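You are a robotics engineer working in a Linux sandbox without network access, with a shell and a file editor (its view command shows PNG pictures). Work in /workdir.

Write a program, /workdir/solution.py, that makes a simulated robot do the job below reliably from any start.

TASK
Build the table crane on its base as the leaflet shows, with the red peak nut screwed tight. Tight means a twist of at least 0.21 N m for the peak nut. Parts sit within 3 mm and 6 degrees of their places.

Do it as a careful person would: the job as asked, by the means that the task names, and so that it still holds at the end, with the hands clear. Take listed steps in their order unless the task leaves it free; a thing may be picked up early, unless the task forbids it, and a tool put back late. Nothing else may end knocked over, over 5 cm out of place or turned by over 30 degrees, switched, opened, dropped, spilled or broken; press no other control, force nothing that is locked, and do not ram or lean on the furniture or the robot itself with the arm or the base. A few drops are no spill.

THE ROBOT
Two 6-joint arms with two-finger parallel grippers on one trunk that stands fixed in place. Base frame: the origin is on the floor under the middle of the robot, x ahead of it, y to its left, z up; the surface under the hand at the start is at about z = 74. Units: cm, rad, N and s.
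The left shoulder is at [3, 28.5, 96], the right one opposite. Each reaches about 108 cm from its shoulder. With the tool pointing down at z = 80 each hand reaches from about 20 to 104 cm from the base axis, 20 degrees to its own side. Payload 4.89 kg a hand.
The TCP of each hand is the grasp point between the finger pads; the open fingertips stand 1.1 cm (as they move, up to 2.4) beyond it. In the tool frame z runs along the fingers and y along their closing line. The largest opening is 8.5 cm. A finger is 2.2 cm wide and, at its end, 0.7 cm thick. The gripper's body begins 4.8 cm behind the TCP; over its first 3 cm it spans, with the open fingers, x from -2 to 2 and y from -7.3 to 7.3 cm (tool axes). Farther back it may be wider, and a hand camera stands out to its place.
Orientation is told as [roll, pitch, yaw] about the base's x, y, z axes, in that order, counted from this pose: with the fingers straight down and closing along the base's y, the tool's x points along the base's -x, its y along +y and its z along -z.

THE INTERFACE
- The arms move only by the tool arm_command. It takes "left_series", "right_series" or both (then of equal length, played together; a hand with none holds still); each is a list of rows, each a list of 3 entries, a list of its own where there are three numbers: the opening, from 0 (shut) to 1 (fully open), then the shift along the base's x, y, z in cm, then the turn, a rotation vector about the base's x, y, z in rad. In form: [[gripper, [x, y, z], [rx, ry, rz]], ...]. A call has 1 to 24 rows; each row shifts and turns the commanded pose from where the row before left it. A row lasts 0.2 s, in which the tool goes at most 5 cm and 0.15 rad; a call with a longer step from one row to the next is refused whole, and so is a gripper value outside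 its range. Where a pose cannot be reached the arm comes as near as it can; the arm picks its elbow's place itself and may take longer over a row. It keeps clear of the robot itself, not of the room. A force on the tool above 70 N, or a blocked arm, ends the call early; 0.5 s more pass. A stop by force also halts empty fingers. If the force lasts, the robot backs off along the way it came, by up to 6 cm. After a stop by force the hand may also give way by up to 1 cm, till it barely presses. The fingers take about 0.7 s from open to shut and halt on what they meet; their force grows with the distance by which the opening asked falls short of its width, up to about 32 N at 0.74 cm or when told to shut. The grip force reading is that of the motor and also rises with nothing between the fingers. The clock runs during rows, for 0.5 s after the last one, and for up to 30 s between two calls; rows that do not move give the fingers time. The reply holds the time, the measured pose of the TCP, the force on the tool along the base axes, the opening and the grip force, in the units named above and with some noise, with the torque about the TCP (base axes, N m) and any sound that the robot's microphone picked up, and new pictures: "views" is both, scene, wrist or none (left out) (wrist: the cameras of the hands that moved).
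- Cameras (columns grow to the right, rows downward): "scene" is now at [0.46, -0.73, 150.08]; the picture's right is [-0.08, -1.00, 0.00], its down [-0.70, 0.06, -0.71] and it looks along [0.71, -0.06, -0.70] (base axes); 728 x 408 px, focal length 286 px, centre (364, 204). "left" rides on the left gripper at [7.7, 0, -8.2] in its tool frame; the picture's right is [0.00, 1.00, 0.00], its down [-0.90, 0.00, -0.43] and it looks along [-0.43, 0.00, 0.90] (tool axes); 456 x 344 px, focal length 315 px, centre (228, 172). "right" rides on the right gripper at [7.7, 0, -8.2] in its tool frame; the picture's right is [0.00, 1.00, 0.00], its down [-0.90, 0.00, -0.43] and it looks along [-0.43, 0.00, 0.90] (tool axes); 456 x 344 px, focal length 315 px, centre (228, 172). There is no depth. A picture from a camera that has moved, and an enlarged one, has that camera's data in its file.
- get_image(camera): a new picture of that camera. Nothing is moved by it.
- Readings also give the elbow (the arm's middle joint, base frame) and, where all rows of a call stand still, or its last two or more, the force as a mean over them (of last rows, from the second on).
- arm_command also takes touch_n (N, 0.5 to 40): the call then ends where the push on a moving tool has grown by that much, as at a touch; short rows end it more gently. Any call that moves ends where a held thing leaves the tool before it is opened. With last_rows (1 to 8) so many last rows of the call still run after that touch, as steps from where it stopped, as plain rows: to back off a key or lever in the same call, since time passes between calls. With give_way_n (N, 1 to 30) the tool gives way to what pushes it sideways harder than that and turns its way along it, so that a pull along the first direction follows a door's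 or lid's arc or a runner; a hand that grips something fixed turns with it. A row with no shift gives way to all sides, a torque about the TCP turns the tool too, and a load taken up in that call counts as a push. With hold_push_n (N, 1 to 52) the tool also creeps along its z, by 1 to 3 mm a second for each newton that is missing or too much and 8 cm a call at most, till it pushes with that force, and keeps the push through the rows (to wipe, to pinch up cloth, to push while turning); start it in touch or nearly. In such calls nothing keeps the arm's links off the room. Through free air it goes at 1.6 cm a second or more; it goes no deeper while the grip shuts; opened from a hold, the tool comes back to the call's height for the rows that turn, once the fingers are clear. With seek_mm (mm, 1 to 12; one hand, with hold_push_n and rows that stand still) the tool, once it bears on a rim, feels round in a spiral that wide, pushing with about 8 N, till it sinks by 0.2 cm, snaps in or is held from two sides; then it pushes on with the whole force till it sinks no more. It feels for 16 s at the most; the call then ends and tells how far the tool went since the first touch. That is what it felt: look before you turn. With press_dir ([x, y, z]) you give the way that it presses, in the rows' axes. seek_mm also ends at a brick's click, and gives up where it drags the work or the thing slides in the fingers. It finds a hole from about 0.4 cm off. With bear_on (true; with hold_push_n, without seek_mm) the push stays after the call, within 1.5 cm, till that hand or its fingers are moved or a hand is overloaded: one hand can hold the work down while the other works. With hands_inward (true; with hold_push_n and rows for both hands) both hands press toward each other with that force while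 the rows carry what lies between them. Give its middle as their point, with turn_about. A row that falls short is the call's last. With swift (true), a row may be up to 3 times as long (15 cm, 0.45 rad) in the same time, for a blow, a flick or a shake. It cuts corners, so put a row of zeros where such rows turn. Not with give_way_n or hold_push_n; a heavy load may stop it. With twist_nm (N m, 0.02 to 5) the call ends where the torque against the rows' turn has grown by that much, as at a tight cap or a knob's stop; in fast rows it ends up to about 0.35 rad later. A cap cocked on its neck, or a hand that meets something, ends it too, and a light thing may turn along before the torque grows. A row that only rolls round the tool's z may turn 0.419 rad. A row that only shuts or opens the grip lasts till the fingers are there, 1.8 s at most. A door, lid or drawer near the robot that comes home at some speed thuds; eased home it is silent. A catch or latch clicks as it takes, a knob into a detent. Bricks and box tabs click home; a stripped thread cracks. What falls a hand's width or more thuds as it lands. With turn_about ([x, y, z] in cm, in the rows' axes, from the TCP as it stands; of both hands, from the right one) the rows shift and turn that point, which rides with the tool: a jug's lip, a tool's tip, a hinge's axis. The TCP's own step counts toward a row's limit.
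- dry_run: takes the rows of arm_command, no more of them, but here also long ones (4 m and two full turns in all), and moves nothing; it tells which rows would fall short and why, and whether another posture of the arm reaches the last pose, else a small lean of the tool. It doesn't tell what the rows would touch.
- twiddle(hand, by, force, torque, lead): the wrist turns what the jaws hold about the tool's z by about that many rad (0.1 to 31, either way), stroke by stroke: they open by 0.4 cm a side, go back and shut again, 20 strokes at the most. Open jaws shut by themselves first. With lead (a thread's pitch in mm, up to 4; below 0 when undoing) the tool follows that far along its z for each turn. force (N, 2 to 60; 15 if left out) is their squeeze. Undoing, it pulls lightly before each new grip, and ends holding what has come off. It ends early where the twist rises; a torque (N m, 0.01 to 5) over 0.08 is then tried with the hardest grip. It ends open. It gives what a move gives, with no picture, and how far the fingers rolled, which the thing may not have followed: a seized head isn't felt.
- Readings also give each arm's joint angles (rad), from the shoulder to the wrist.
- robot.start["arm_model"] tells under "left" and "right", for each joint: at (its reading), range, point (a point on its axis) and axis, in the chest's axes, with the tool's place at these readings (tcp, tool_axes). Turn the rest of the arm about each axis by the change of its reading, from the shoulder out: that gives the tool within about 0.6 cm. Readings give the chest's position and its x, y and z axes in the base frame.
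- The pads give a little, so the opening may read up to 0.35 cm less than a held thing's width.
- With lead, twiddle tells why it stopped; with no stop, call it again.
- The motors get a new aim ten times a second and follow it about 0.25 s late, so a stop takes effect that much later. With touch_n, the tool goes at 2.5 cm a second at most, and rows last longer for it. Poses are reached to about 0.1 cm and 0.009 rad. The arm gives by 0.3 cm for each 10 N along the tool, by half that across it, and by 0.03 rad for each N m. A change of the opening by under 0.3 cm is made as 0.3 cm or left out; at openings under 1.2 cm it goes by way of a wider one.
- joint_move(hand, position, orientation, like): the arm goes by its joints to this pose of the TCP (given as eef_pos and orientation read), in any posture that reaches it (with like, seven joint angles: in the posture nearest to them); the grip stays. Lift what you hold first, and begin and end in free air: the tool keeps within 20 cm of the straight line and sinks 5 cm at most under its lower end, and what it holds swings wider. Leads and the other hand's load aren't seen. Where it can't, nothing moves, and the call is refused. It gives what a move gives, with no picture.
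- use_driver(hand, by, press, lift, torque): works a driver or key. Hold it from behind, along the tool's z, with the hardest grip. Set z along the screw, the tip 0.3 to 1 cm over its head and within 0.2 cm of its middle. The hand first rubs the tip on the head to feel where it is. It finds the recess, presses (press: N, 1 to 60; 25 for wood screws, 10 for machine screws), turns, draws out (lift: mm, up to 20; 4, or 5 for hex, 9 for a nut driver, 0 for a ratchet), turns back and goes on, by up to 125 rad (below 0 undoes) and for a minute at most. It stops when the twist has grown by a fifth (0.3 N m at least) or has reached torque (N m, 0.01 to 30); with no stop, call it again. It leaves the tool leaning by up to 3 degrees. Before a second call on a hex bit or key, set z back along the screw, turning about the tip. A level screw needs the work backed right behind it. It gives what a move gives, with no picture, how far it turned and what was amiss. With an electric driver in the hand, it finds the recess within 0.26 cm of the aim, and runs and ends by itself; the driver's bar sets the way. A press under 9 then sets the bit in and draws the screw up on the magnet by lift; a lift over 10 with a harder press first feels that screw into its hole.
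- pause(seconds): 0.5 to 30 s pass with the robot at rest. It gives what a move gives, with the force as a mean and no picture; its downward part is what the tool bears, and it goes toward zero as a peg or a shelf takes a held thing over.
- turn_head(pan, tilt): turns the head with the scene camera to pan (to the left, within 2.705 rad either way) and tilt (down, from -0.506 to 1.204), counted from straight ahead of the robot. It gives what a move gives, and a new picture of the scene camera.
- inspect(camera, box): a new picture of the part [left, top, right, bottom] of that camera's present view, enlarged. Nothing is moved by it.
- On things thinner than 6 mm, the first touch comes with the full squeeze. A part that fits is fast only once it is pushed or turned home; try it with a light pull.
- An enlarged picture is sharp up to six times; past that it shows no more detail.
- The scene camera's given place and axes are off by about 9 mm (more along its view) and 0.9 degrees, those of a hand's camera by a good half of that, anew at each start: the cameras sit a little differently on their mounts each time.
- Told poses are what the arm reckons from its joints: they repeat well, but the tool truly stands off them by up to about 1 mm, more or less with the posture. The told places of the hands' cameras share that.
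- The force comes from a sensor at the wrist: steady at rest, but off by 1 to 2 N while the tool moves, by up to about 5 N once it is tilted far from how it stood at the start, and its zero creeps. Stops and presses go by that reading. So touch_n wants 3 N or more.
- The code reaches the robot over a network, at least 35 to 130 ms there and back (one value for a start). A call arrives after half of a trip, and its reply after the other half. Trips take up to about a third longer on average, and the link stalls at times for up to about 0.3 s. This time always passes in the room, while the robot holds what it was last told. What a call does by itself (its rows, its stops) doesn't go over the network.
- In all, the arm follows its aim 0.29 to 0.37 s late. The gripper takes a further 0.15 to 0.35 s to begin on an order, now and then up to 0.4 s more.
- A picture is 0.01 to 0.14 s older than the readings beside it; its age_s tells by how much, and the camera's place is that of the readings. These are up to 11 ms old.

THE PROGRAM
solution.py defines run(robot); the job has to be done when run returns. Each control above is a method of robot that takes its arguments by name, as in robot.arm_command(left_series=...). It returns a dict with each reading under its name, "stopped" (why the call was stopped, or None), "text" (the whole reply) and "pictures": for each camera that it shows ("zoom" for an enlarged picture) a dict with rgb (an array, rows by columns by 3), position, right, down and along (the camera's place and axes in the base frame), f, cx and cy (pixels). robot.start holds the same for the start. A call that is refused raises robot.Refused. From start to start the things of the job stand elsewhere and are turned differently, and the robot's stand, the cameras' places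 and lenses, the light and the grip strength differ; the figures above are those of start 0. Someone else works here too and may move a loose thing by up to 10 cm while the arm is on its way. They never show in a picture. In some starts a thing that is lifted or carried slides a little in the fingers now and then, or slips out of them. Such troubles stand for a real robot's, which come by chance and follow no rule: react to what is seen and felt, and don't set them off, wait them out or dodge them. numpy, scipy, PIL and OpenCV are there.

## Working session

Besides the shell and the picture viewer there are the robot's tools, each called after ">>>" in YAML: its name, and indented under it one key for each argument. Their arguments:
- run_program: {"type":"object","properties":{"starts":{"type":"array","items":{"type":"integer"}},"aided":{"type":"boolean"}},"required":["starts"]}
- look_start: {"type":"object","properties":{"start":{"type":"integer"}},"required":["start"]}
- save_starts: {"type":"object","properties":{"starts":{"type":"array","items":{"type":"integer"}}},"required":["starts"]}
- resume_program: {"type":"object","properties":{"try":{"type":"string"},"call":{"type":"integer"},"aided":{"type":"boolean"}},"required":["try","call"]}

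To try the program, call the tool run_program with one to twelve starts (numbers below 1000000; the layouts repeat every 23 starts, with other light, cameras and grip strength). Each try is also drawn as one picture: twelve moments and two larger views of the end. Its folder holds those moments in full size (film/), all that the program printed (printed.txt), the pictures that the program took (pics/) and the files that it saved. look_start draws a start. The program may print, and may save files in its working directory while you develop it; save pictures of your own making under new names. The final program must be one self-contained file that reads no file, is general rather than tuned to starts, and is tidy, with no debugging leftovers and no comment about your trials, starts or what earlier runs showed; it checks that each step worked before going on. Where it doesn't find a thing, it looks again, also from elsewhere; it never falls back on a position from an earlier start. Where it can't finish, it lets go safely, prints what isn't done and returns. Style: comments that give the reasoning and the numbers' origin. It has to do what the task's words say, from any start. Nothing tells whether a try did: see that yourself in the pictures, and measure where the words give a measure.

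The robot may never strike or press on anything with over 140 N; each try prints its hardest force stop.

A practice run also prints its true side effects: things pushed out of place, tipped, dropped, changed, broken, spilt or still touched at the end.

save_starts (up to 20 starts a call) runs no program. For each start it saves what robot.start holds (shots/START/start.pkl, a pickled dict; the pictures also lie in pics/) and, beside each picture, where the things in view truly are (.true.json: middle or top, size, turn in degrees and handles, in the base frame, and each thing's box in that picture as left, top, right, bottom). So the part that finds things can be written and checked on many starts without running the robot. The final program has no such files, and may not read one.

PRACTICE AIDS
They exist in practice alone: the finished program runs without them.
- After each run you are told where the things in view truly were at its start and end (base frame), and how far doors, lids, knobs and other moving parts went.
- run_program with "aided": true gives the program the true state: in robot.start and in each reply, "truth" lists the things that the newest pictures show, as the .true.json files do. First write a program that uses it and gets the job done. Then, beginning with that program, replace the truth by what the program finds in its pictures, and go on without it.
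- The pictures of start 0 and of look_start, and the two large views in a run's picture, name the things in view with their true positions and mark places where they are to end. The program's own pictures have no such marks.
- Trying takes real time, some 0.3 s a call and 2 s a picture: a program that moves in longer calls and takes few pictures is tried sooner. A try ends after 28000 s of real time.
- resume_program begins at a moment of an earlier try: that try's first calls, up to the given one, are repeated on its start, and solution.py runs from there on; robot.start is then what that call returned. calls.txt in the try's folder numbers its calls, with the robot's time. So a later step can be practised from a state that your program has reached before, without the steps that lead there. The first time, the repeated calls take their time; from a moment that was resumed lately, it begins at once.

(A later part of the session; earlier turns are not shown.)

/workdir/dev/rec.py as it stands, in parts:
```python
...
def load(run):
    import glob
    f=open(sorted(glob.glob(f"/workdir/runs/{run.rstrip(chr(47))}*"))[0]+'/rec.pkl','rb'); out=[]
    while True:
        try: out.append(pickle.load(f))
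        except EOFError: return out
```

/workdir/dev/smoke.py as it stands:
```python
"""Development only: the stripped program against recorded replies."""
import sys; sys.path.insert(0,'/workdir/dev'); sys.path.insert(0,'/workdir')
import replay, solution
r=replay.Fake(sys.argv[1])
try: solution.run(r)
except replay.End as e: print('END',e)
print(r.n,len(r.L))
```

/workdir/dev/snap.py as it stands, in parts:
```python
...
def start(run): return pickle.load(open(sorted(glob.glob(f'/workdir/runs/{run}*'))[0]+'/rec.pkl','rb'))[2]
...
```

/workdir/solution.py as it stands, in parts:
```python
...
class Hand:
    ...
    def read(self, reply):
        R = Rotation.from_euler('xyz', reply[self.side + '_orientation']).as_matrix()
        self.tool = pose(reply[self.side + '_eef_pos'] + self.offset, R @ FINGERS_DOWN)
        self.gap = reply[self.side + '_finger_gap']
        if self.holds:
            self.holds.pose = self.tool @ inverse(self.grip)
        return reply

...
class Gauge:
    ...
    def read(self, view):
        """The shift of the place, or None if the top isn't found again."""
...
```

```bash
cd /workdir && cat src/f_plan.py
```

```text
# ------------------------------------------------------------------ planning

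MOST_TILT = 62 * DEG    # beyond this the wrist comes down to the table
LEAST_SPARE = .5        # stretch kept in hand, as the elbow is slow near straight
WAY_ROOM = 1.3          # room kept on the way between places
LOOSE_HEIGHT = 6.6      # the tallest loose part
CARRY = 3.              # what one more carry costs, as against a poor grip or a tilted hand
LIFT = 2.5              # height above a grip or a place at which a way begins or ends


def tilts(tools):
    return np.arccos(np.clip(-tools[..., 2, 2], -1, 1))


def level_pads(shape, tools, roll=0.):
    """Whether the pads close about level.  A round part would roll away from others; one with flat sides may lie askew."""
    return np.abs(tools[:, 2, 1]) < (.14 if shape.round else .72) + roll


def backed(tools, distance):
    """Open hands drawn back from a part: straight up, or along the pads where these are more than 15 degrees askew."""
    y = tools[..., :3, 1]
    return shifted(tools, distance * unit(UP - y * y[..., 2:] * (np.abs(y[..., 2:]) > .27)))


def arm_line(arm, A, B):
    """Poses from A to B with the last joint turning evenly, so that it never meets its end stop."""
    roll = arm.rolls(np.array([A, B]))
    angle = abs(roll[1] - roll[0]) + 1.2 * length(A[:3, 2] - B[:3, 2])
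    t = np.linspace(0, 1, int(max(apart(A, B)[0] / 1.2, angle / .07)) + 2)
    mixed = np.multiply.outer(1 - t, A) + np.multiply.outer(t, B)
    return arm.tools(mixed[:, :3, 3], unit(mixed[:, :3, 2]), roll[0] * (1 - t) + roll[1] * t)


def find_way(world, arm, A, B, gap, things, load=None):
    """Legs of a short, free way from A to B, or None.  If it can, it passes above any loose part, as one may have been moved."""
    return way_above(world, arm, A, B, gap, things, load, LOOSE_HEIGHT) or way_above(world, arm, A, B, gap, things, load, 0)


def way_above(world, arm, A, B, gap, things, load, height):
    ends = np.array([A, B])
    end_room = world.hand_room(arm, ends, gap, things, load)
    end_spare = min(arm.spare(ends).min(), LEAST_SPARE) - .05
    rolls = arm.rolls(ends)
    # If it can be helped, a part isn't carried over the table's front edge, where it would be lost if it slipped.
    least_x = min(*ends[:, 0, 3], *world.spots[:, 0]) - 2 if height and load is not None else 0
    known = {}

    def free(P, Q):
        key = P.tobytes() + Q.tobytes()
        if key not in known:
            leg = arm_line(arm, P, Q)
            known[key] = None
            if arm.spare(leg).min() > end_spare and leg[:, 0, 3].min() > least_x:
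                # Near its ends a way can't have more room than they have.
                away = np.linalg.norm(leg[:, None, :3, 3] - ends[:, :3, 3], axis=2)
                needed = np.minimum(WAY_ROOM, (np.minimum(end_room - .1, .6) + .07 * away).min(1))
                floor = np.clip(1.5 * (np.linalg.norm(leg[:, None, :2, 3] - ends[:, :2, 3], axis=2).min(1) - 5), 0, height)
                if all((world.hand_room(arm, leg[k], gap, things, load, floor[k]) >= needed[k]).all()
                       for k in (slice(2, None, 5), slice(None))):
                    known[key] = leg
        return known[key]

    def corner(k, d, tilt=1.):
        """End k shifted by d, with that share of its tilt, and drawn in toward the shoulder as far as the reach demands."""
        p = ends[k, :3, 3] + d - np.arange(0, 25, 1.5)[:, None] * unit((ends[k, :3, 3] - arm.root) * [1, 1, 0])
        tools = arm.tools(p, np.tile(unit(ends[k, :3, 2] * [tilt, tilt, 1]), (len(p), 1)), np.full(len(p), rolls[k]))
        return tools[np.argmax(arm.spare(tools) > LEAST_SPARE + .3)]

    def ways():
        yield [A, B]
        low = min(A[2, 3], B[2, 3])
        levels = world.table + np.array([7, 10, 13, 17, 22, 28, 34, 40, 47])
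        for z in levels[levels > low + 1]:
            above = [corner(k, (z - T[2, 3]) * UP) if z > T[2, 3] + .5 else T for k, T in enumerate(ends)]
            yield from ([A, above[0], B], [A, above[1], B], [A, *above, B])
        # A hand that is tilted far may have to be righted before it can swing round.
        for z in levels[levels > low + 4][::2]:
            above = [corner(k, max(z - T[2, 3], 0) * UP) for k, T in enumerate(ends)]
            righted = [corner(k, max(z - T[2, 3], 0) * UP, .4) for k, T in enumerate(ends)]
            yield [A, above[0], *righted, above[1], B]
        # Out from under the jib, or round the tower: corners drawn by lot.
        lots = np.random.default_rng(0)
        exits = [[corner(k, d) for d in lots.uniform([-16, -16, 0], [8, 16, 14], (40, 3))] for k in (0, 1)]
        exits = [[T] + [Q for Q in drawn if free(*[(T, Q), (Q, T)][k]) is not None][:6]
                 for k, (T, drawn) in enumerate(zip(ends, exits))]
        for P, Q, z in itertools.product(*exits, levels[[3, 6, 8]]):
            above = [corner(k, T[:3, 3] - ends[k, :3, 3] + max(z - T[2, 3], 0) * UP) for k, T in enumerate((P, Q))]
            yield [A, P, *above, Q, B]

    for stops in ways():
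        pairs = [(P, Q) for P, Q in zip(stops, stops[1:]) if sum(apart(P, Q)) > 1e-3] or [(A, B)]
        if all(free(P, Q) is not None for P, Q in pairs):
            return [free(P, Q) for P, Q in pairs]
    return None


def stance_costs(world, arm, shape, T, grips, things, rise, rolls=(0,), shut_cost=.6, seating=False):
    """For each grip on a part at T: the cost of the best tool pose (inf if there is none), and that pose.

    The hand has to be free to rise that far from it.  A roll tips the hand about its x axis for more reach;
    the part then rights itself between the closing pads.  shut_cost is paid where the way straight up is barred.
    For seating a part, the fingers need room also while they are closed on it: their tips then stand out farther.
    """
    tips = [pose([0, 0, fingertip(g.width) - .5]) for g in grips]
    rolled = np.array([[g.tool @ tip @ pose([0, 0, -g.width / 2 * abs(a)], turn([a, 0, 0])) @ inverse(tip)
                        for a in rolls] for g, tip in zip(grips, tips)])
    tools = (T @ shape.alike[None, :, None] @ rolled[:, None]).reshape(-1, 4, 4)
    count = len(shape.alike) * len(rolls)
    roll = np.abs(np.resize(rolls, len(tools)))
    ok = (tilts(tools) < MOST_TILT) & level_pads(shape, tools, roll)
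    cost = np.full(len(tools), np.inf)
    high = [t for t in things if t.middle[2] > world.table + LOOSE_HEIGHT]
    for gap in {g.open for g in grips}:
        i = np.flatnonzero(ok & np.repeat([g.open == gap for g in grips], count))
        spare = np.minimum(arm.spare(tools[i]), arm.spare(shifted(tools[i], rise * UP)))
        i, spare = i[spare > LEAST_SPARE], spare[spare > LEAST_SPARE]
        room = np.full(len(i), np.inf)
        for up, closed in [(0, 0), (rise / 2, 0), (rise, 0)] + [(0, 2 * SLACK)] * seating:
            if len(i):
                room = np.minimum(room, world.hand_room(arm, backed(tools[i], up), gap - closed, things))
                i, spare, room = i[room > .15], spare[room > .15], room[room > .15]
        if len(i):
            shut = np.min([world.hand_room(arm, shifted(tools[i], up * UP), gap, high) for up in (7, 12, 17, 22)], 0) < .8
            cost[i] = (.8 * tilts(tools[i]) ** 2 + 8 * roll[i] + .6 * np.maximum(0, 1 - room / .6) + np.where(shut, shut_cost, 0)
                       + .4 * np.maximum(0, 1 - spare / 2.5) + .03 * arm.rolls(tools[i]) ** 2
                       + .5 * world.blocks_view(shifted(tools[i], rise * UP), high))
    cost, tools = cost.reshape(len(grips), count), tools.reshape(len(grips), count, 4, 4)
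    best = cost.argmin(1)
    return cost.min(1), tools[np.arange(len(grips)), best]


def cheapest(options):
    return min(cost.min() for cost, _ in options.values())


class Move:
    """One carry: a hand takes a part with a grip at pick and lets go of it at place; if final, that is on the crane.

    A move without a place is a rough pinch, after which the part is set down as well as may be.
    """

    def __init__(self, cost, hand, thing, grip, pick, place, final):
        self.cost, self.hand, self.thing, self.grip = cost, hand, thing, grip
        self.pick, self.place, self.final = pick, place, final


class Planner:
    def __init__(self, world, hands):
        self.world, self.hands = world, hands
        self.cleared = {}    # for each part, where it lay when it was last found to stay within reach
        self.failed = []     # tool poses at which something went wrong

    def next_move(self):
        """The next carry: one that tidies up or makes room for later steps if that is needed, else one that serves this step."""
        world, number, step = self.world, len(self.world.crane), self.world.step
        for thing in world.loose():
            thing.vague |= sum(length(tool[:3, 3] - thing.middle) < 3 for tool in self.failed) > 2
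        for thing in world.awkward():
            move = None if thing.vague else self.put_aside(thing)
            move = move or self.pinch(thing) or self.make_room(thing)
            if move:
                return move
        # The base can be taken by its spigot until the first mast, part 5, covers that.
        move = number in (1, 5) and self.bring_base() or step.name in ('mast', 'deck', 'jib') and self.rescue()
        if move:
            return move
        places = self.places(number, world.things)
        picks = {thing: self.picks(thing, world.others(thing)) for thing in world.loose(step.name)}
        moves = [move for thing in picks for move in self.direct(thing, picks[thing], places)]
        for move in sorted(moves, key=lambda move: move.cost)[:6]:
            if self.passable(move, picks[move.thing], step.depth + 1):
                return move
        # Either the place is hemmed in, or the parts lie badly.
        least = cheapest(self.places(number, world.others(*world.loose())))
        if np.isinf(least):
            raise Stuck("no hand reaches the %s's place" % step.name)
        if cheapest(places) > least + 1:
            thing = min(world.loose(), key=lambda t: length(t.middle - world.place[:3, 3]) - t.shape.radius)
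            move = self.put_aside(thing) or self.pinch(thing)
            if move:
                return move
        for thing in picks:
            move = self.detour(thing, picks[thing], places) or self.make_room(thing) or self.pinch(thing)
            if move:
                return move
        raise Stuck(('no hand can take the %s to its place' if picks else 'the %s is nowhere to be seen') % step.name)

    def passable(self, move, picks, rise):
        """Whether there are ways to the part and on to its place.  If there is none to it, that pick is struck off."""
        world, hand, shape, above = self.world, move.hand, move.thing.shape, backed(move.pick, LIFT)
        if not find_way(world, hand.arm, hand.rest, above, move.grip.open, world.things):
            costs, tools = picks[hand]
            costs[np.abs(tools - move.pick)[:, :3, :3].max((1, 2)) < .1] = np.inf
            return False
        return bool(find_way(world, hand.arm, above, shifted(move.place, rise * UP), move.grip.width,
                             world.others(move.thing), carried(shape, move.grip.tool)))

    def places(self, number, things, crane=None):
        """Options to put in the part with this number.  The wrist turns the nut, so that has to be held from straight above."""
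        step, part = self.world.steps[number - 1], (crane or self.world.foreseen())[number]
        return self.options(part.shape, part.pose, things, step.depth + 1, .01 if step.name == 'nut' else math.pi, seating=True)

    def put_aside(self, thing):
        """A move to a spot where a part can be had when its turn comes."""
        world, number = self.world, last_turn(thing.shape)
        ahead = world.foreseen()[len(world.crane):number]
        places = self.places(number, world.others(*world.loose()) + ahead)
        return self.detour(thing, self.picks(thing, world.others(thing)), places, ahead)

    def rescue(self):
        """A move for a part that the growing crane would shut in."""
        world = self.world
        for thing in world.loose():
            number = last_turn(thing.shape)
            if number > len(world.crane) and length(thing.middle - self.cleared.get(thing, 0)) > .5:
                gone = [t for t in world.loose() if last_turn(t.shape) < number]
                then = world.others(thing, *gone) + world.foreseen()[len(world.crane):number]
                self.cleared[thing] = thing.middle
                # A grip that only just works may not work by then; at a cost of 1.3 the hand is tilted by about 50 degrees.
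                now = cheapest(self.picks(thing, world.others(thing, *gone)))
                fair = self.within_reach(thing, then, max(1.3, now + .5))
                move = None if fair else self.put_aside(thing) or self.make_room(thing)
                if move:
                    del self.cleared[thing]
                    return move
        return None

    def within_reach(self, thing, things, limit=np.inf):
        """Whether a hand can take a part, at less than that cost, and bring it out."""
        for hand, (cost, tools) in self.picks(thing, things).items():
            for k in np.argsort(cost)[:2]:
                grip = thing.shape.grips[k]
                if cost[k] < limit and find_way(self.world, hand.arm, shifted(tools[k], LIFT * UP), hand.rest, grip.width,
                                              things, carried(thing.shape, grip.tool)):
                    return True
        return False

    def make_room(self, thing):
        """A move that takes a neighbour away, if neighbours are what keeps the hands off a part."""
        world = self.world
        gaps = {t: world.part_room(thing, [t]) + length(t.middle - thing.middle) / 5 for t in world.loose() if t is not thing}
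        near = sorted((t for t in gaps if gaps[t] < 6), key=gaps.get)
        if self.within_reach(thing, world.others(thing)) or not self.within_reach(thing, world.others(thing, *near)):
            return None
        alone = [t for t in near if self.within_reach(thing, world.others(thing, t))]
        return next(filter(None, map(self.put_aside, alone + near)), None)

    def bring_base(self):
        """A move that slides the base, as little as may be, to where the hands reach all of the crane."""
        world = self.world
        base = world.crane[0]
        fixed = world.others(*world.crane, *world.loose())

        def serves(T, margin):
            """The hands need some reach to spare, to look at the parts from above their places."""
            crane = world.foreseen(shifted(T, [margin, 0, 0]))
            return all(cheapest(self.places(n, fixed + crane[:n], crane)) < 1.1 for n in (10, 13, 15, 14, 11, 12))

        def in_the_way(shift):
            path = [Thing(base.shape, shifted(base.pose, t * shift)) for t in np.linspace(0, 1, int(length(shift)) + 2)[1:]]
            return [t for t in world.others(*world.crane) if world.part_room(t, path) < min(.8, world.part_room(t, [base]) - .05)]

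        if serves(base.pose, 1.5):
            return None
        shifts = grid(np.arange(-19.5, 1, 1.5), np.arange(-15, 16, 1.5), (0,))
        # Putting a part out of the way counts as much as 4 cm more of sliding.
        blocks = [in_the_way(shift) for shift in shifts]
        for k in np.argsort([length(shift) + 4 * len(things) for shift, things in zip(shifts, blocks)]):
            T = shifted(base.pose, shifts[k])
            if not set(blocks[k]) & set(fixed) and serves(T, 2.5) and serves(T, 1.5):
                if blocks[k]:
                    move = self.put_aside(blocks[k][0])
                else:
                    things = world.others(base)
                    picks = self.picks(base, things)
                    hand = min(picks, key=lambda h: picks[h][0].min())
                    best = picks[hand][0].argmin()
                    pick = picks[hand][1][best]
                    move = Move(0, hand, base, base.shape.grips[best], pick, shifted(pick, shifts[k]), False)
                if move and np.isfinite(move.cost):
                    return move
        return None

    def options(self, shape, T, things, rise=LIFT, pitch=math.pi, **more):
        """For each hand, the cost of every grip on a part at T, and the tool poses."""
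        ks = [k for k, g in enumerate(shape.grips) if g.pitch <= pitch]
        found = {}
        for hand in self.hands:
            cost, tools = np.full(len(shape.grips), np.inf), np.zeros((len(shape.grips), 4, 4))
            cost[ks], tools[ks] = stance_costs(self.world, hand.arm, shape, T, [shape.grips[k] for k in ks], things, rise, **more)
            found[hand] = (cost + self.penalties(tools), tools)
        return found

    def picks(self, thing, things):
        """Options to take a part where it is, with rolled hands if no level hand does well."""
        found = self.options(thing.shape, thing.pose, things)
        if cheapest(found) > .8:
            found = self.options(thing.shape, thing.pose, things, rolls=np.arange(-15, 16, 5) * DEG)
        own = np.array([g.cost for g in thing.shape.grips])
        return {hand: (cost + own, tools) for hand, (cost, tools) in found.items()}

    def direct(self, thing, picks, places):
        """Moves that take a part to its place with one grip, the best first."""
        moves = []
        for hand in self.hands:
            cost = picks[hand][0] + places[hand][0]
            moves += [Move(cost[k], hand, thing, thing.shape.grips[k], picks[hand][1][k], places[hand][1][k], True)
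                      for k in np.argsort(cost)[:4] if np.isfinite(cost[k])]
        return sorted(moves, key=lambda move: move.cost)

    def free_spots(self, thing, things, count=14):
        """Well spaced spots on the table; first those with much room that are near the part, in easy reach and clear of the edge."""
        points = np.c_[self.world.spots, np.full(len(self.world.spots), self.world.table)]
        room = np.full(len(points), 9. + thing.shape.radius)
        for other in things:
            room = np.minimum(room, np.linalg.norm(points[:, None, :2] - other.balls[0][:, ::3, :2], axis=2).min(1))
        merit = (room - .08 * np.linalg.norm(points - thing.middle, axis=1) - .15 * np.maximum(points[:, 0] - 74, 0)
                 - .6 * self.world.risk(thing.shape, points))
        spots = []
        while len(spots) < count and merit.max() > -np.inf:
            spots.append(points[merit.argmax()])
            merit[np.linalg.norm(points - spots[-1], axis=1) < 6] = -np.inf
        return spots

    def detour(self, thing, picks, places, ahead=()):
        """A move that sets a part down where, or as, it is fewer carries from its place.

        ahead: parts of the crane that will stand by then.
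        """
        shape, world = thing.shape, self.world
        own = np.array([g.cost for g in shape.grips])
        levels = np.array([rest_costs(shape, k) for k in range(len(shape.rests))])
        # What is still to pay once the part is held with a grip: its place, or another rest and so on.
        onward = {hand: places[hand][0] + own for hand in self.hands}
        for _ in shape.rests:
            from_rest = (levels + np.minimum(*onward.values())).min(1)
            by_table = (levels + from_rest[:, None]).min(0) + own + CARRY
            onward = {hand: np.minimum(cost, by_table) for hand, cost in onward.items()}
        now, then = world.others(thing), world.others(thing) + list(ahead)
        ideals = (levels + np.minimum(*(cost for cost, _ in picks.values()))).min(1) + from_rest
        spots = self.free_spots(thing, then)
        best = None
        for r in np.argsort(ideals):
            for rank, spot in enumerate(spots):
                if np.isinf(ideals[r]) or best and best.cost < ideals[r] + .15 * rank:
                    break
                for yaw in np.arange(0, 360, 30) * DEG:
                    T = lying(shape, shape.rests[r], yaw, spot)
                    if world.part_room(Thing(shape, T), then) < 1.5:
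                        continue
                    cost, hand, k, tool = self.best_stance(shape, T, now, levels[r], {h: picks[h][0] for h in picks})
                    if np.isfinite(cost) and not (best and cost + from_rest[r] > best.cost):
                        cost += self.best_stance(shape, T, then, levels[r], onward, shut_cost=5)[0] + .05 * rank
                        move = Move(cost, hand, thing, shape.grips[k], picks[hand][1][k], tool, False)
                        if cost < (best.cost if best else np.inf) and self.passable(move, picks, LIFT):
                            best = move
        return best

    def pinch(self, thing):
        """A move that takes a part anyhow, when none of its own grips leads anywhere."""
        world, grips = self.world, list_pinches(thing)
        for k in range(0, min(len(grips), 1500), 150):
            moves = []
            for hand in self.hands:
                costs, tools = stance_costs(world, hand.arm, thing.shape, thing.pose, grips[k:k + 150], world.things, LIFT)
                moves += [Move(cost + grip.cost, hand, thing, grip, tool, None, False)
                          for cost, grip, tool in zip(costs + self.penalties(tools), grips[k:], tools) if np.isfinite(cost)]
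            for move in sorted(moves, key=lambda move: move.cost)[:12]:
                # Should the part slip out, the pads mustn't shut on something else.
                arm, gaps = move.hand.arm, np.arange(0, move.grip.width, 1.5)
                if (all(world.hand_room(arm, move.pick[None], gap, world.others(thing))[0] > -.3 for gap in gaps)
                        and find_way(world, arm, move.hand.rest, backed(move.pick, LIFT), move.grip.open, world.things)):
                    return move
        return None

    def way_in(self, hand, place):
        """A level leg, just over the table, that takes the held part away from the edge and leaves a way on to place; or None."""
        world, arm, thing, things = self.world, hand.arm, hand.holds, self.world.others(hand.holds)
        start, shifts = shifted(hand.tool, .6 * UP), grid(np.arange(-16, 17, 2), np.arange(-16, 17, 2), (0,))
        gains = (world.risk(thing.shape, thing.middle[None]) - world.risk(thing.shape, thing.middle + shifts)
                 - .3 * np.linalg.norm(shifts, axis=1))
        for k in np.argsort(-gains)[:(gains > 2).sum()]:
            leg = line(start, shifted(start, shifts[k]))
            # The room has to grow with the distance from the start, and the leg mustn't end under the jib.
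            room = world.hand_room(arm, np.r_[leg, shifted(leg[-1], np.outer([7, 14, 21], UP))], hand.gap, things, hand.load, -9)
            needed = np.minimum(WAY_ROOM, min(room[0] - .1, .6) + .035 * np.arange(len(room)))
            if ((room > needed).all() and arm.spare(leg).min() > LEAST_SPARE
                    and find_way(world, arm, shifted(leg[-1], LIFT * UP), place, hand.gap, things, hand.load)):
                return leg
        return None

    def way_down(self, hand):
        """The tool pose at which a hand sets down what it holds: in a rest, as near to one as the hand can turn it, or as it was."""
        world, thing, things = self.world, hand.holds, self.world.others(hand.holds)
        shape, gap = thing.shape, hand.width + 2 * SLACK
        costs, downs = release_costs(shape, hand.grip[:3, :3])
        # Where the fingers stand out beyond the part, it has to fall the last bit.
        balls = np.vstack([pad_balls(gap), gripper_balls(gap) + [0, 0, 0, .25]])
        falls = (apply(hand.grip, balls[:, :3]) @ downs.T + balls[:, 3:]).max(0) + .25 - (shape.corners @ downs.T).max(0)
        falls, spots = np.maximum(falls, 0), self.free_spots(thing, things, 8)
        for k, spot in itertools.product(np.argsort(costs + 1.5 * falls)[:12], spots):
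            poses = lying(shape, shape.lowered(downs[k]), np.arange(0, 360, 30) * DEG, spot + falls[k] * UP)
            tools = poses[[world.part_room(Thing(shape, T), things) > 2 for T in poses]] @ hand.grip
            tools = tools[hand.arm.spare(shifted(tools, 2 * LIFT * UP)) > 2] if len(tools) else tools
            for tool in sorted(tools, key=lambda T: apart(T, hand.tool)[1]):
                if (world.hand_room(hand.arm, shifted(tool, np.outer([0, LIFT, 9], UP)), gap, things).min() > .15
                        and find_way(world, hand.arm, shifted(hand.tool, LIFT * UP), shifted(tool, LIFT * UP), hand.gap, things, hand.load)):
                    return tool
        return hand.origin

    def penalties(self, tools):
        """Tool poses at which something went wrong before are tried again only if nothing else is nearly as good."""
        return sum((np.abs(tools - tool)[:, :3] < [.3, .3, .3, 1.5]).all((1, 2)) for tool in self.failed)

    def best_stance(self, shape, T, things, least, dues, **more):
        """Tries the most promising grips on a part at T.  Gives cost (with its dues), hand, grip number and tool pose."""
        best = (np.inf, None, None, None)
        for hand in self.hands:
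            promise = least + dues[hand]
            ks = [k for k in np.argsort(promise)[:6] if np.isfinite(promise[k])]
            if ks:
                cost, tools = stance_costs(self.world, hand.arm, shape, T, [shape.grips[k] for k in ks], things, LIFT, **more)
                cost += dues[hand][ks]
                if cost.min() < best[0]:
                    best = (cost.min(), hand, ks[cost.argmin()], tools[cost.argmin()])
        return best


def lying(shape, rest, yaw, spot):
    """The pose of a part in one of its rests, with its middle over a spot."""
    T = spin(yaw) @ rest
    return shifted(T, spot - apply(T, shape.middle[None])[..., 0, :] * [1, 1, 0])


@functools.lru_cache(None)
def rest_costs(shape, number):
    """What each grip costs at the least on a part in one of its rests on an empty table."""
    costs = []
    for grip in shape.grips:
        tools = shape.rests[number] @ shape.alike @ grip.tool
        balls = np.vstack([pad_balls(grip.open), gripper_balls(grip.open) + [0, 0, 0, .25]])
        low = (apply(tools, balls[:, :3])[..., 2] - balls[:, 3]).min(1)
        ok = (tilts(tools) < MOST_TILT) & level_pads(shape, tools) & (low > .15)
        costs.append(np.where(ok, .8 * tilts(tools) ** 2, np.inf).min())
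    return np.array(costs)


@functools.lru_cache(None)
def rest_dues(shape):
    """For each direction that points down in a rest: the angle to the nearest rest from which the part's own grips lead to its usual one."""
    grips = np.isfinite([rest_costs(shape, k) for k in range(len(shape.rests))])
    handy = shape.downs[np.linalg.matrix_power(grips @ grips.T, 4)[0]].reshape(-1, 3)
    return np.arccos(np.minimum(shape.downs.reshape(-1, 3) @ handy.T, 1).max(1))


def release_costs(shape, axes):
    """Costs of letting go of a part with one or another direction of it pointing down, and these directions.

    axes: the tool's, in the part's frame.  The part should be near a handy rest, and should lie low so that it can't fall far.
    """
    t, a = grid(np.arange(0, 61, 10) * DEG, np.arange(0, 360, 15) * DEG)[23:].T
    rests = shape.downs.reshape(-1, 3)
    downs = np.vstack([rests, np.c_[np.sin(t) * np.cos(a), np.sin(t) * np.sin(a), np.cos(t)] @ axes.T])
    tilt, askew = (np.arccos(np.clip(x, -1, 1)) for x in (downs @ axes[:, 2], (downs @ rests.T).max(1)))
    height = ((shape.corners - shape.middle) @ downs.T).max(0)
    costs = 2 * (askew + rest_dues(shape)[(downs @ rests.T).argmax(1)]) + .3 * height + .3 * tilt ** 2
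    return np.where(tilt < MOST_TILT, costs, np.inf), downs


def list_pinches(thing):
    """Grips on any two opposite patches of a part as it lies, the best first: firm, near its middle, and fit to right it."""
    shape, axes = thing.shape, thing.pose[:3, :3]
    skin, up = shape.skin[np.linalg.norm(shape.skin - shape.middle, axis=1) < 8] - shape.middle, axes[2]
    # The pads close level, or along one of the part's own axes.
    lines = np.vstack([spin(np.arange(0, 360, 20) * DEG)[:, :3, 0] @ axes, np.eye(3), -np.eye(3)])
    grips = []
    for y, pitch in itertools.product(lines[np.abs(lines @ up) < .72], np.array([0, -25, 25, -50, 50]) * DEG):
        z = turn(pitch * y) @ unit((y @ up) * y - up)
        R = np.c_[np.cross(y, z), y, z]
        points, turning = skin @ R, release_costs(shape, R)[0].min()
        for x in np.arange(-5.6, 5.7, .7):
            strip = points[np.abs(points[:, 0] - x) < 1.1]
            for tip in strip[:, 2].min() + np.array([.7, 1.3, 2.2, 3.2, 4.4]) if len(strip) else ():
                under = strip[(strip[:, 2] < tip) & (strip[:, 2] > tip - 3.75)]
                low, high = under[:, 1].min(initial=0), under[:, 1].max(initial=0)
                one, other = under[under[:, 1] < low + .15, ::2], under[under[:, 1] > high - .15, ::2]
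                if 1 < high - low < 7 and len(one) and len(other):
                    # How far the two patches face each other; the pads' friction holds an offset of a fifth of the width.
                    facing = np.minimum(one.max(0), other.max(0)) - np.maximum(one.min(0), other.min(0))
                    if facing.min() > -.2 * (high - low):
                        width = math.ceil(4 * (high - low)) / 4
                        tool = pose(shape.middle + R @ [x, (low + high) / 2, tip - fingertip(width)], R)
                        lever = length(np.vstack([one, other]).mean(0))
                        grips.append(Grip(tool, width, turning + .2 * lever - .7 * np.minimum(facing, 1).sum()))
    return sorted(grips, key=lambda grip: grip.cost)
```

```bash
cd /workdir && python - <<'EOF'
import tokenize,io,ast
s=open('solution.py').read()
lines=s.splitlines()
out=[]
for t in tokenize.generate_tokens(io.StringIO(s).readline):
    if t.type==tokenize.COMMENT and (t.start[0]<490 or 1276<=t.start[0]<2248): out.append((t.start[0],t.string))
for n,c in out: print(n,c)
EOF
grep -n -i -E "trial|\bstart [0-9]|starts|earlier run|practice|debug|tried|layout|seed|truth|aided" solution.py
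```

```text
28 # how much of the patience with one step it uses up
51 # ------------------------------------------------------------ rigid motions
118 # ------------------------------------------------------------------ the kit
156 # The motions that leave the part looking and fitting the same: so many turns about z.
159 # How far it may get from where it falls.  On its side a round part leans by 10 degrees and rolls in a circle 16 cm wide.
178 # A crease shows only by the light, and the less the flatter it is.
188 # Balls that fill the piece stand for it while it is carried.
227 # Quarter and half turns that leave about the same outline, so that a rough search can't tell them apart.
296 # The three chords are six-sided rods, which square bars match only roughly.
335 # The hook's stand is screwed to the table.
337 # An A3 sheet, with a margin at its sides; it leans back by 16 degrees or a little more.
342 # --------------------------------------------------------- the robot's body
344 # the gap that the fingers read when told to open fully
345 # room between each pad and the part as the fingers go round it
346 # Fingers straight down, closing along the base's y: the zero of the told orientations.
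348 # in the tool frame
399 # A good grip has 3.5 cm^2 of the face under the pads, or all of a smaller one.
404 # A half turn of the part stands in for a half turn of the hand.
410 # The small round parts need the pads off centre, to keep their corners off the table when tilted.
411 # So does a counterweight, as centred pads would pass within 0.1 cm of the other one.
423 # Seen along its axis, a round part doesn't show how it leans in the fingers.
469 # Within 30 degrees of the plane's normal the wrist swings wildly for small turns of the tool.
1276 # ------------------------------------------------------------------- seeing
1279 # the table's green in white light
1301 # The table's tint is 0.36; grey sides pick up a third of that from it.
1311 # between the fingers it may lie in deep shade
1365 # Drawn at half size: the depth of the nearest known surface, and the number of its colour.
1385 # Widened by 3 pixels, so that a known thing's own rim isn't taken for something else.
1420 # An edge shows where it is on the outline, or is sharp and has both its faces in view.
1470 # Grain makes slopes of up to 0.02 a pixel; a clear edge has 0.07.
1511 # ---------------------------------------------------------------- searching
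1513 # How far a fit may shift and turn a part: along x, y and z, then about them.
1514 # on a known floor
1515 # in a known rest on the table
1517 # held; in the tool's axes
1518 # held, and only slid down the pads
1519 # held, and taken a little off its middle
1520 # a true pose scores 0.6 to 0.95
1521 # a wrong one doesn't score as much as this
1522 # an empty place scores less than this
1523 # The table as far as the arms reach, in cells of 0.5 cm.
1534 # Symmetry makes many of them one, and nothing stands on end that is as long as the jib.
1592 # For 8 directions: where an edge runs across that direction, widened to half a step of the sweep.
1670 # A fit draws the edges in from 0.1 cm.  The nut's peak is 8 cm from the pivot.
1702 # Along with the specks, the erosion took 1 cm off the outline.
1710 # Taking off a wider mean leaves little of a patch that is far larger than the part.
1715 # The mean of the joined cells is nearer to the part's middle than the peak is.
1794 # The rough poses may be 15 degrees off.  The outline of the colour draws them in from farther than the edges would.
1821 # ------------------------------------------------------- moving and watching
1823 # Tool poses for a survey by the left hand, as (x, y, z, inward tilt); the right hand's are their mirror images.
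1824 # From 33 cm up each picture covers 55 x 40 cm of the table, and together they cover all that the hands reach.
1840 # The fingers open on the way, if they have room for that from its start.
1849 # A part that is taken off a pin or out of a hole has to come up all the way first.
1868 # A little above the picture's middle the fingers hide nothing.
1898 # The line of sight past the part, which widens as the part's outline does.
1929 # Edges count by their length and nearness to the point, and have to run both ways in the picture.
1960 # Each arm's told poses are off by about 1 mm; the mean of the two is taken as true.
1968 # Only the stripe tells the front from the back, and a single view may have had it hidden.
1976 # Parts are set down at least 9 cm from the table's edge.
1994 # Rolled and tilted views tell the camera's shift from its turn, and both from the table's height.
2001 # The distance is still in doubt, and from a wrong one the fit takes the plate's top edge for its foot.
2018 # The mount is told to within about 0.5 cm and 0.5 degrees.
2020 # First each view's edges are matched by its own fit, then by the one that all share.
2039 # A fair score may still come from a pose that is 0.5 cm off, so short of a high one the search is widened.
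2054 # A seated part's height is known, and only the jib may hang a little askew.
2058 # A narrow search may lock on a neighbouring edge; a wide one has to do clearly better to count.
2066 # Only base and jib are long enough to tell the poses of what is on them.
2081 # The lower slabs are hidden under the upper ones.  The tower's joints let the jib turn by 4 degrees.
2149 # The table's height isn't known until the base has been measured.
2164 # Holes and sockets aren't modelled, so a part in or over its place may seem to reach into the crane.
2178 # It may also have fallen into its place, or part of the way.
2203 # What it fell on may have been pushed.
566:        """Starts the crane.  Of the two counterweights, the one farther from the robot goes in first: the fingers then lean away from it."""
1190:        """Tool poses at which something went wrong before are tried again only if nothing else is nearly as good."""
1635:    starts = [shifted(T @ pose(R=turn(angle * axis)), .3 * UP) for angle in (-.4, -.2, .2, .4) for axis in np.eye(3)[:2]]
1636:    poses = [fit(shape, start, sights, LEANING / 3) for start in starts]
1796:    starts = [fit(shape, T, chosen, LEANING, reaches, by_colour=True) for T in rough_poses(shape, chosen, spot, floor, leanings(shape), 8)]
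1797:    score, T = max(map(refined, starts + rough_poses(shape, chosen, spot, floor, shape.rests, 3)), key=first, default=(0, None))
1806:    starts = CELLS[1:][paper[1:] > paper[:-1]]
1809:        depth = starts @ [math.cos(angle), math.sin(angle)]
1810:        lines += [starts[np.abs(depth - d) < .6] for d in np.unique((2 * depth).round()) / 2]
```

```bash
cd /workdir && timeout 570 python dev/smoke.py 028_start62 | tail -5; cat dev/rec.py | head -50
```

```text
The crane is built and its nut is tight.
330 330
"""Development only: records every call and reply."""
import pickle,time,numpy as np
class Rec:
    def __init__(s,robot,start=None,n=0):
        s._r=robot; s.start=start or robot.start; s.Refused=robot.Refused; s.f=open('rec.pkl','wb'); s.n=n; s.tag=''; s.last=robot.start; s.t=0
        pickle.dump(('start',{},dict(s.start),''),s.f)
        for _ in range(n): pickle.dump(('skip',{},{},''),s.f)
    def note(s,*a): pickle.dump(('note',a,None,s.tag),s.f); s.f.flush()
    def __getattr__(s,name):
        fn=getattr(s._r,name)
        def call(**k):
            s.n+=1
            try: r=fn(**k)
            except s.Refused as e: pickle.dump((name,k,{'refused':str(e)},s.tag),s.f); raise
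            s.last=r; s.t=r.get('t',s.t)
            pickle.dump((name,k,dict(r),s.tag),s.f); s.f.flush()
            return r
        return call
def load(run):
    import glob
    f=open(sorted(glob.glob(f"/workdir/runs/{run.rstrip(chr(47))}*"))[0]+'/rec.pkl','rb'); out=[]
    while True:
        try: out.append(pickle.load(f))
        except EOFError: return out
```

```bash
cd /workdir && cp solution.py keep/solution_029.py && rm -rf keep/src_029 && cp -r src keep/src_029 && python - <<'EOF'
import sys,glob,collections,re; sys.path.insert(0,'dev')
import rec
for d in sorted(glob.glob('runs/028_*')):
    L=rec.load(d[5:]); c=collections.Counter(); tw=[]
    for name,k,r,tag in L:
        if not r: continue
        for key in r:
            if 'sound' in key or 'hear' in key: c[str(r[key])[:60]]+=1
        t=r.get('text','')
        for m in re.findall(r'(?i)(crack|thud|click|snap)',t): c['text:'+m]+=1
        if name=='twiddle': tw.append((round(r['fingers rolled'],1),(r['stopped'] or '')[:70]))
    print(d,dict(c),tw[-1], round(sum(x[0] for x in tw),1))
print([r['text'] for n,k,r,t in L if n=='twiddle'][-1])
EOF
df -h /workdir | tail -1; free -m | head -2
```

```text
runs/028_start60 {} (2.0, 'the twist at the wrist rose to the torque asked for') 38.0
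runs/028_start61 {} (2.6, 'the twist at the wrist rose to the torque asked for') 38.6
runs/028_start62 {} (2.4, 'the twist at the wrist rose to the torque asked for') 38.4
runs/028_start63 {} (2.3, 'the twist at the wrist rose to the torque asked for') 38.3
runs/028_start64 {} (2.0, 'the twist at the wrist rose to the torque asked for') 38.0
runs/028_start65 {} (2.2, 'the twist at the wrist rose to the torque asked for') 38.2
runs/028_start69 {} (2.3, 'the twist at the wrist rose to the torque asked for') 38.3
t: 603.9
left_eef_pos: [42.14, 48.05, 108.07]
left_orientation: [-0.005, 0.0, 0.541]
left_wrist_force: [0.3, 0.1, 0.0]
left_mean force: [0.37, -0.1, -0.2]
left_torque: [-0.02, 0.03, 0.0]
left_finger_gap: 5.32
left_grip_force: 0.2
left_joint angles: [-0.545, -0.36, 0.0, 2.019, 1.66, 1.566, -0.003]
left_elbow: [-6.51, 33.6, 135.79]
right_eef_pos: [71.59, -6.95, 98.79]
right_orientation: [-0.003, -0.007, -0.348]
right_wrist_force: [0.1, -0.1, 0.5]
right_mean force: [0.19, -0.32, 0.53]
right_torque: [0.0, 0.02, 0.02]
right_finger_gap: 4.08
right_grip_force: 0.0
right_joint angles: [0.312, 0.62, 0.0, 1.147, 1.768, 1.578, 0.66]
right_elbow: [29.3, -33.8, 130.58]
chest position: [-0.01, -0.02, 96.0]
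chest axes: [[1.0, 0.0, 0.0], [0.0, 1.0, 0.0], [0.0, 0.0, 1.0]]
head pan, tilt: [-0.138, 0.792]
fingers rolled: 2.286
strokes: 3
stopped: the twist at the wrist rose to the torque asked for
/dev/vda        252G  7.8G   74G  10% /
               total        used        free      shared  buff/cache   available
Mem:            3984         374        3040          13         809        3609
```

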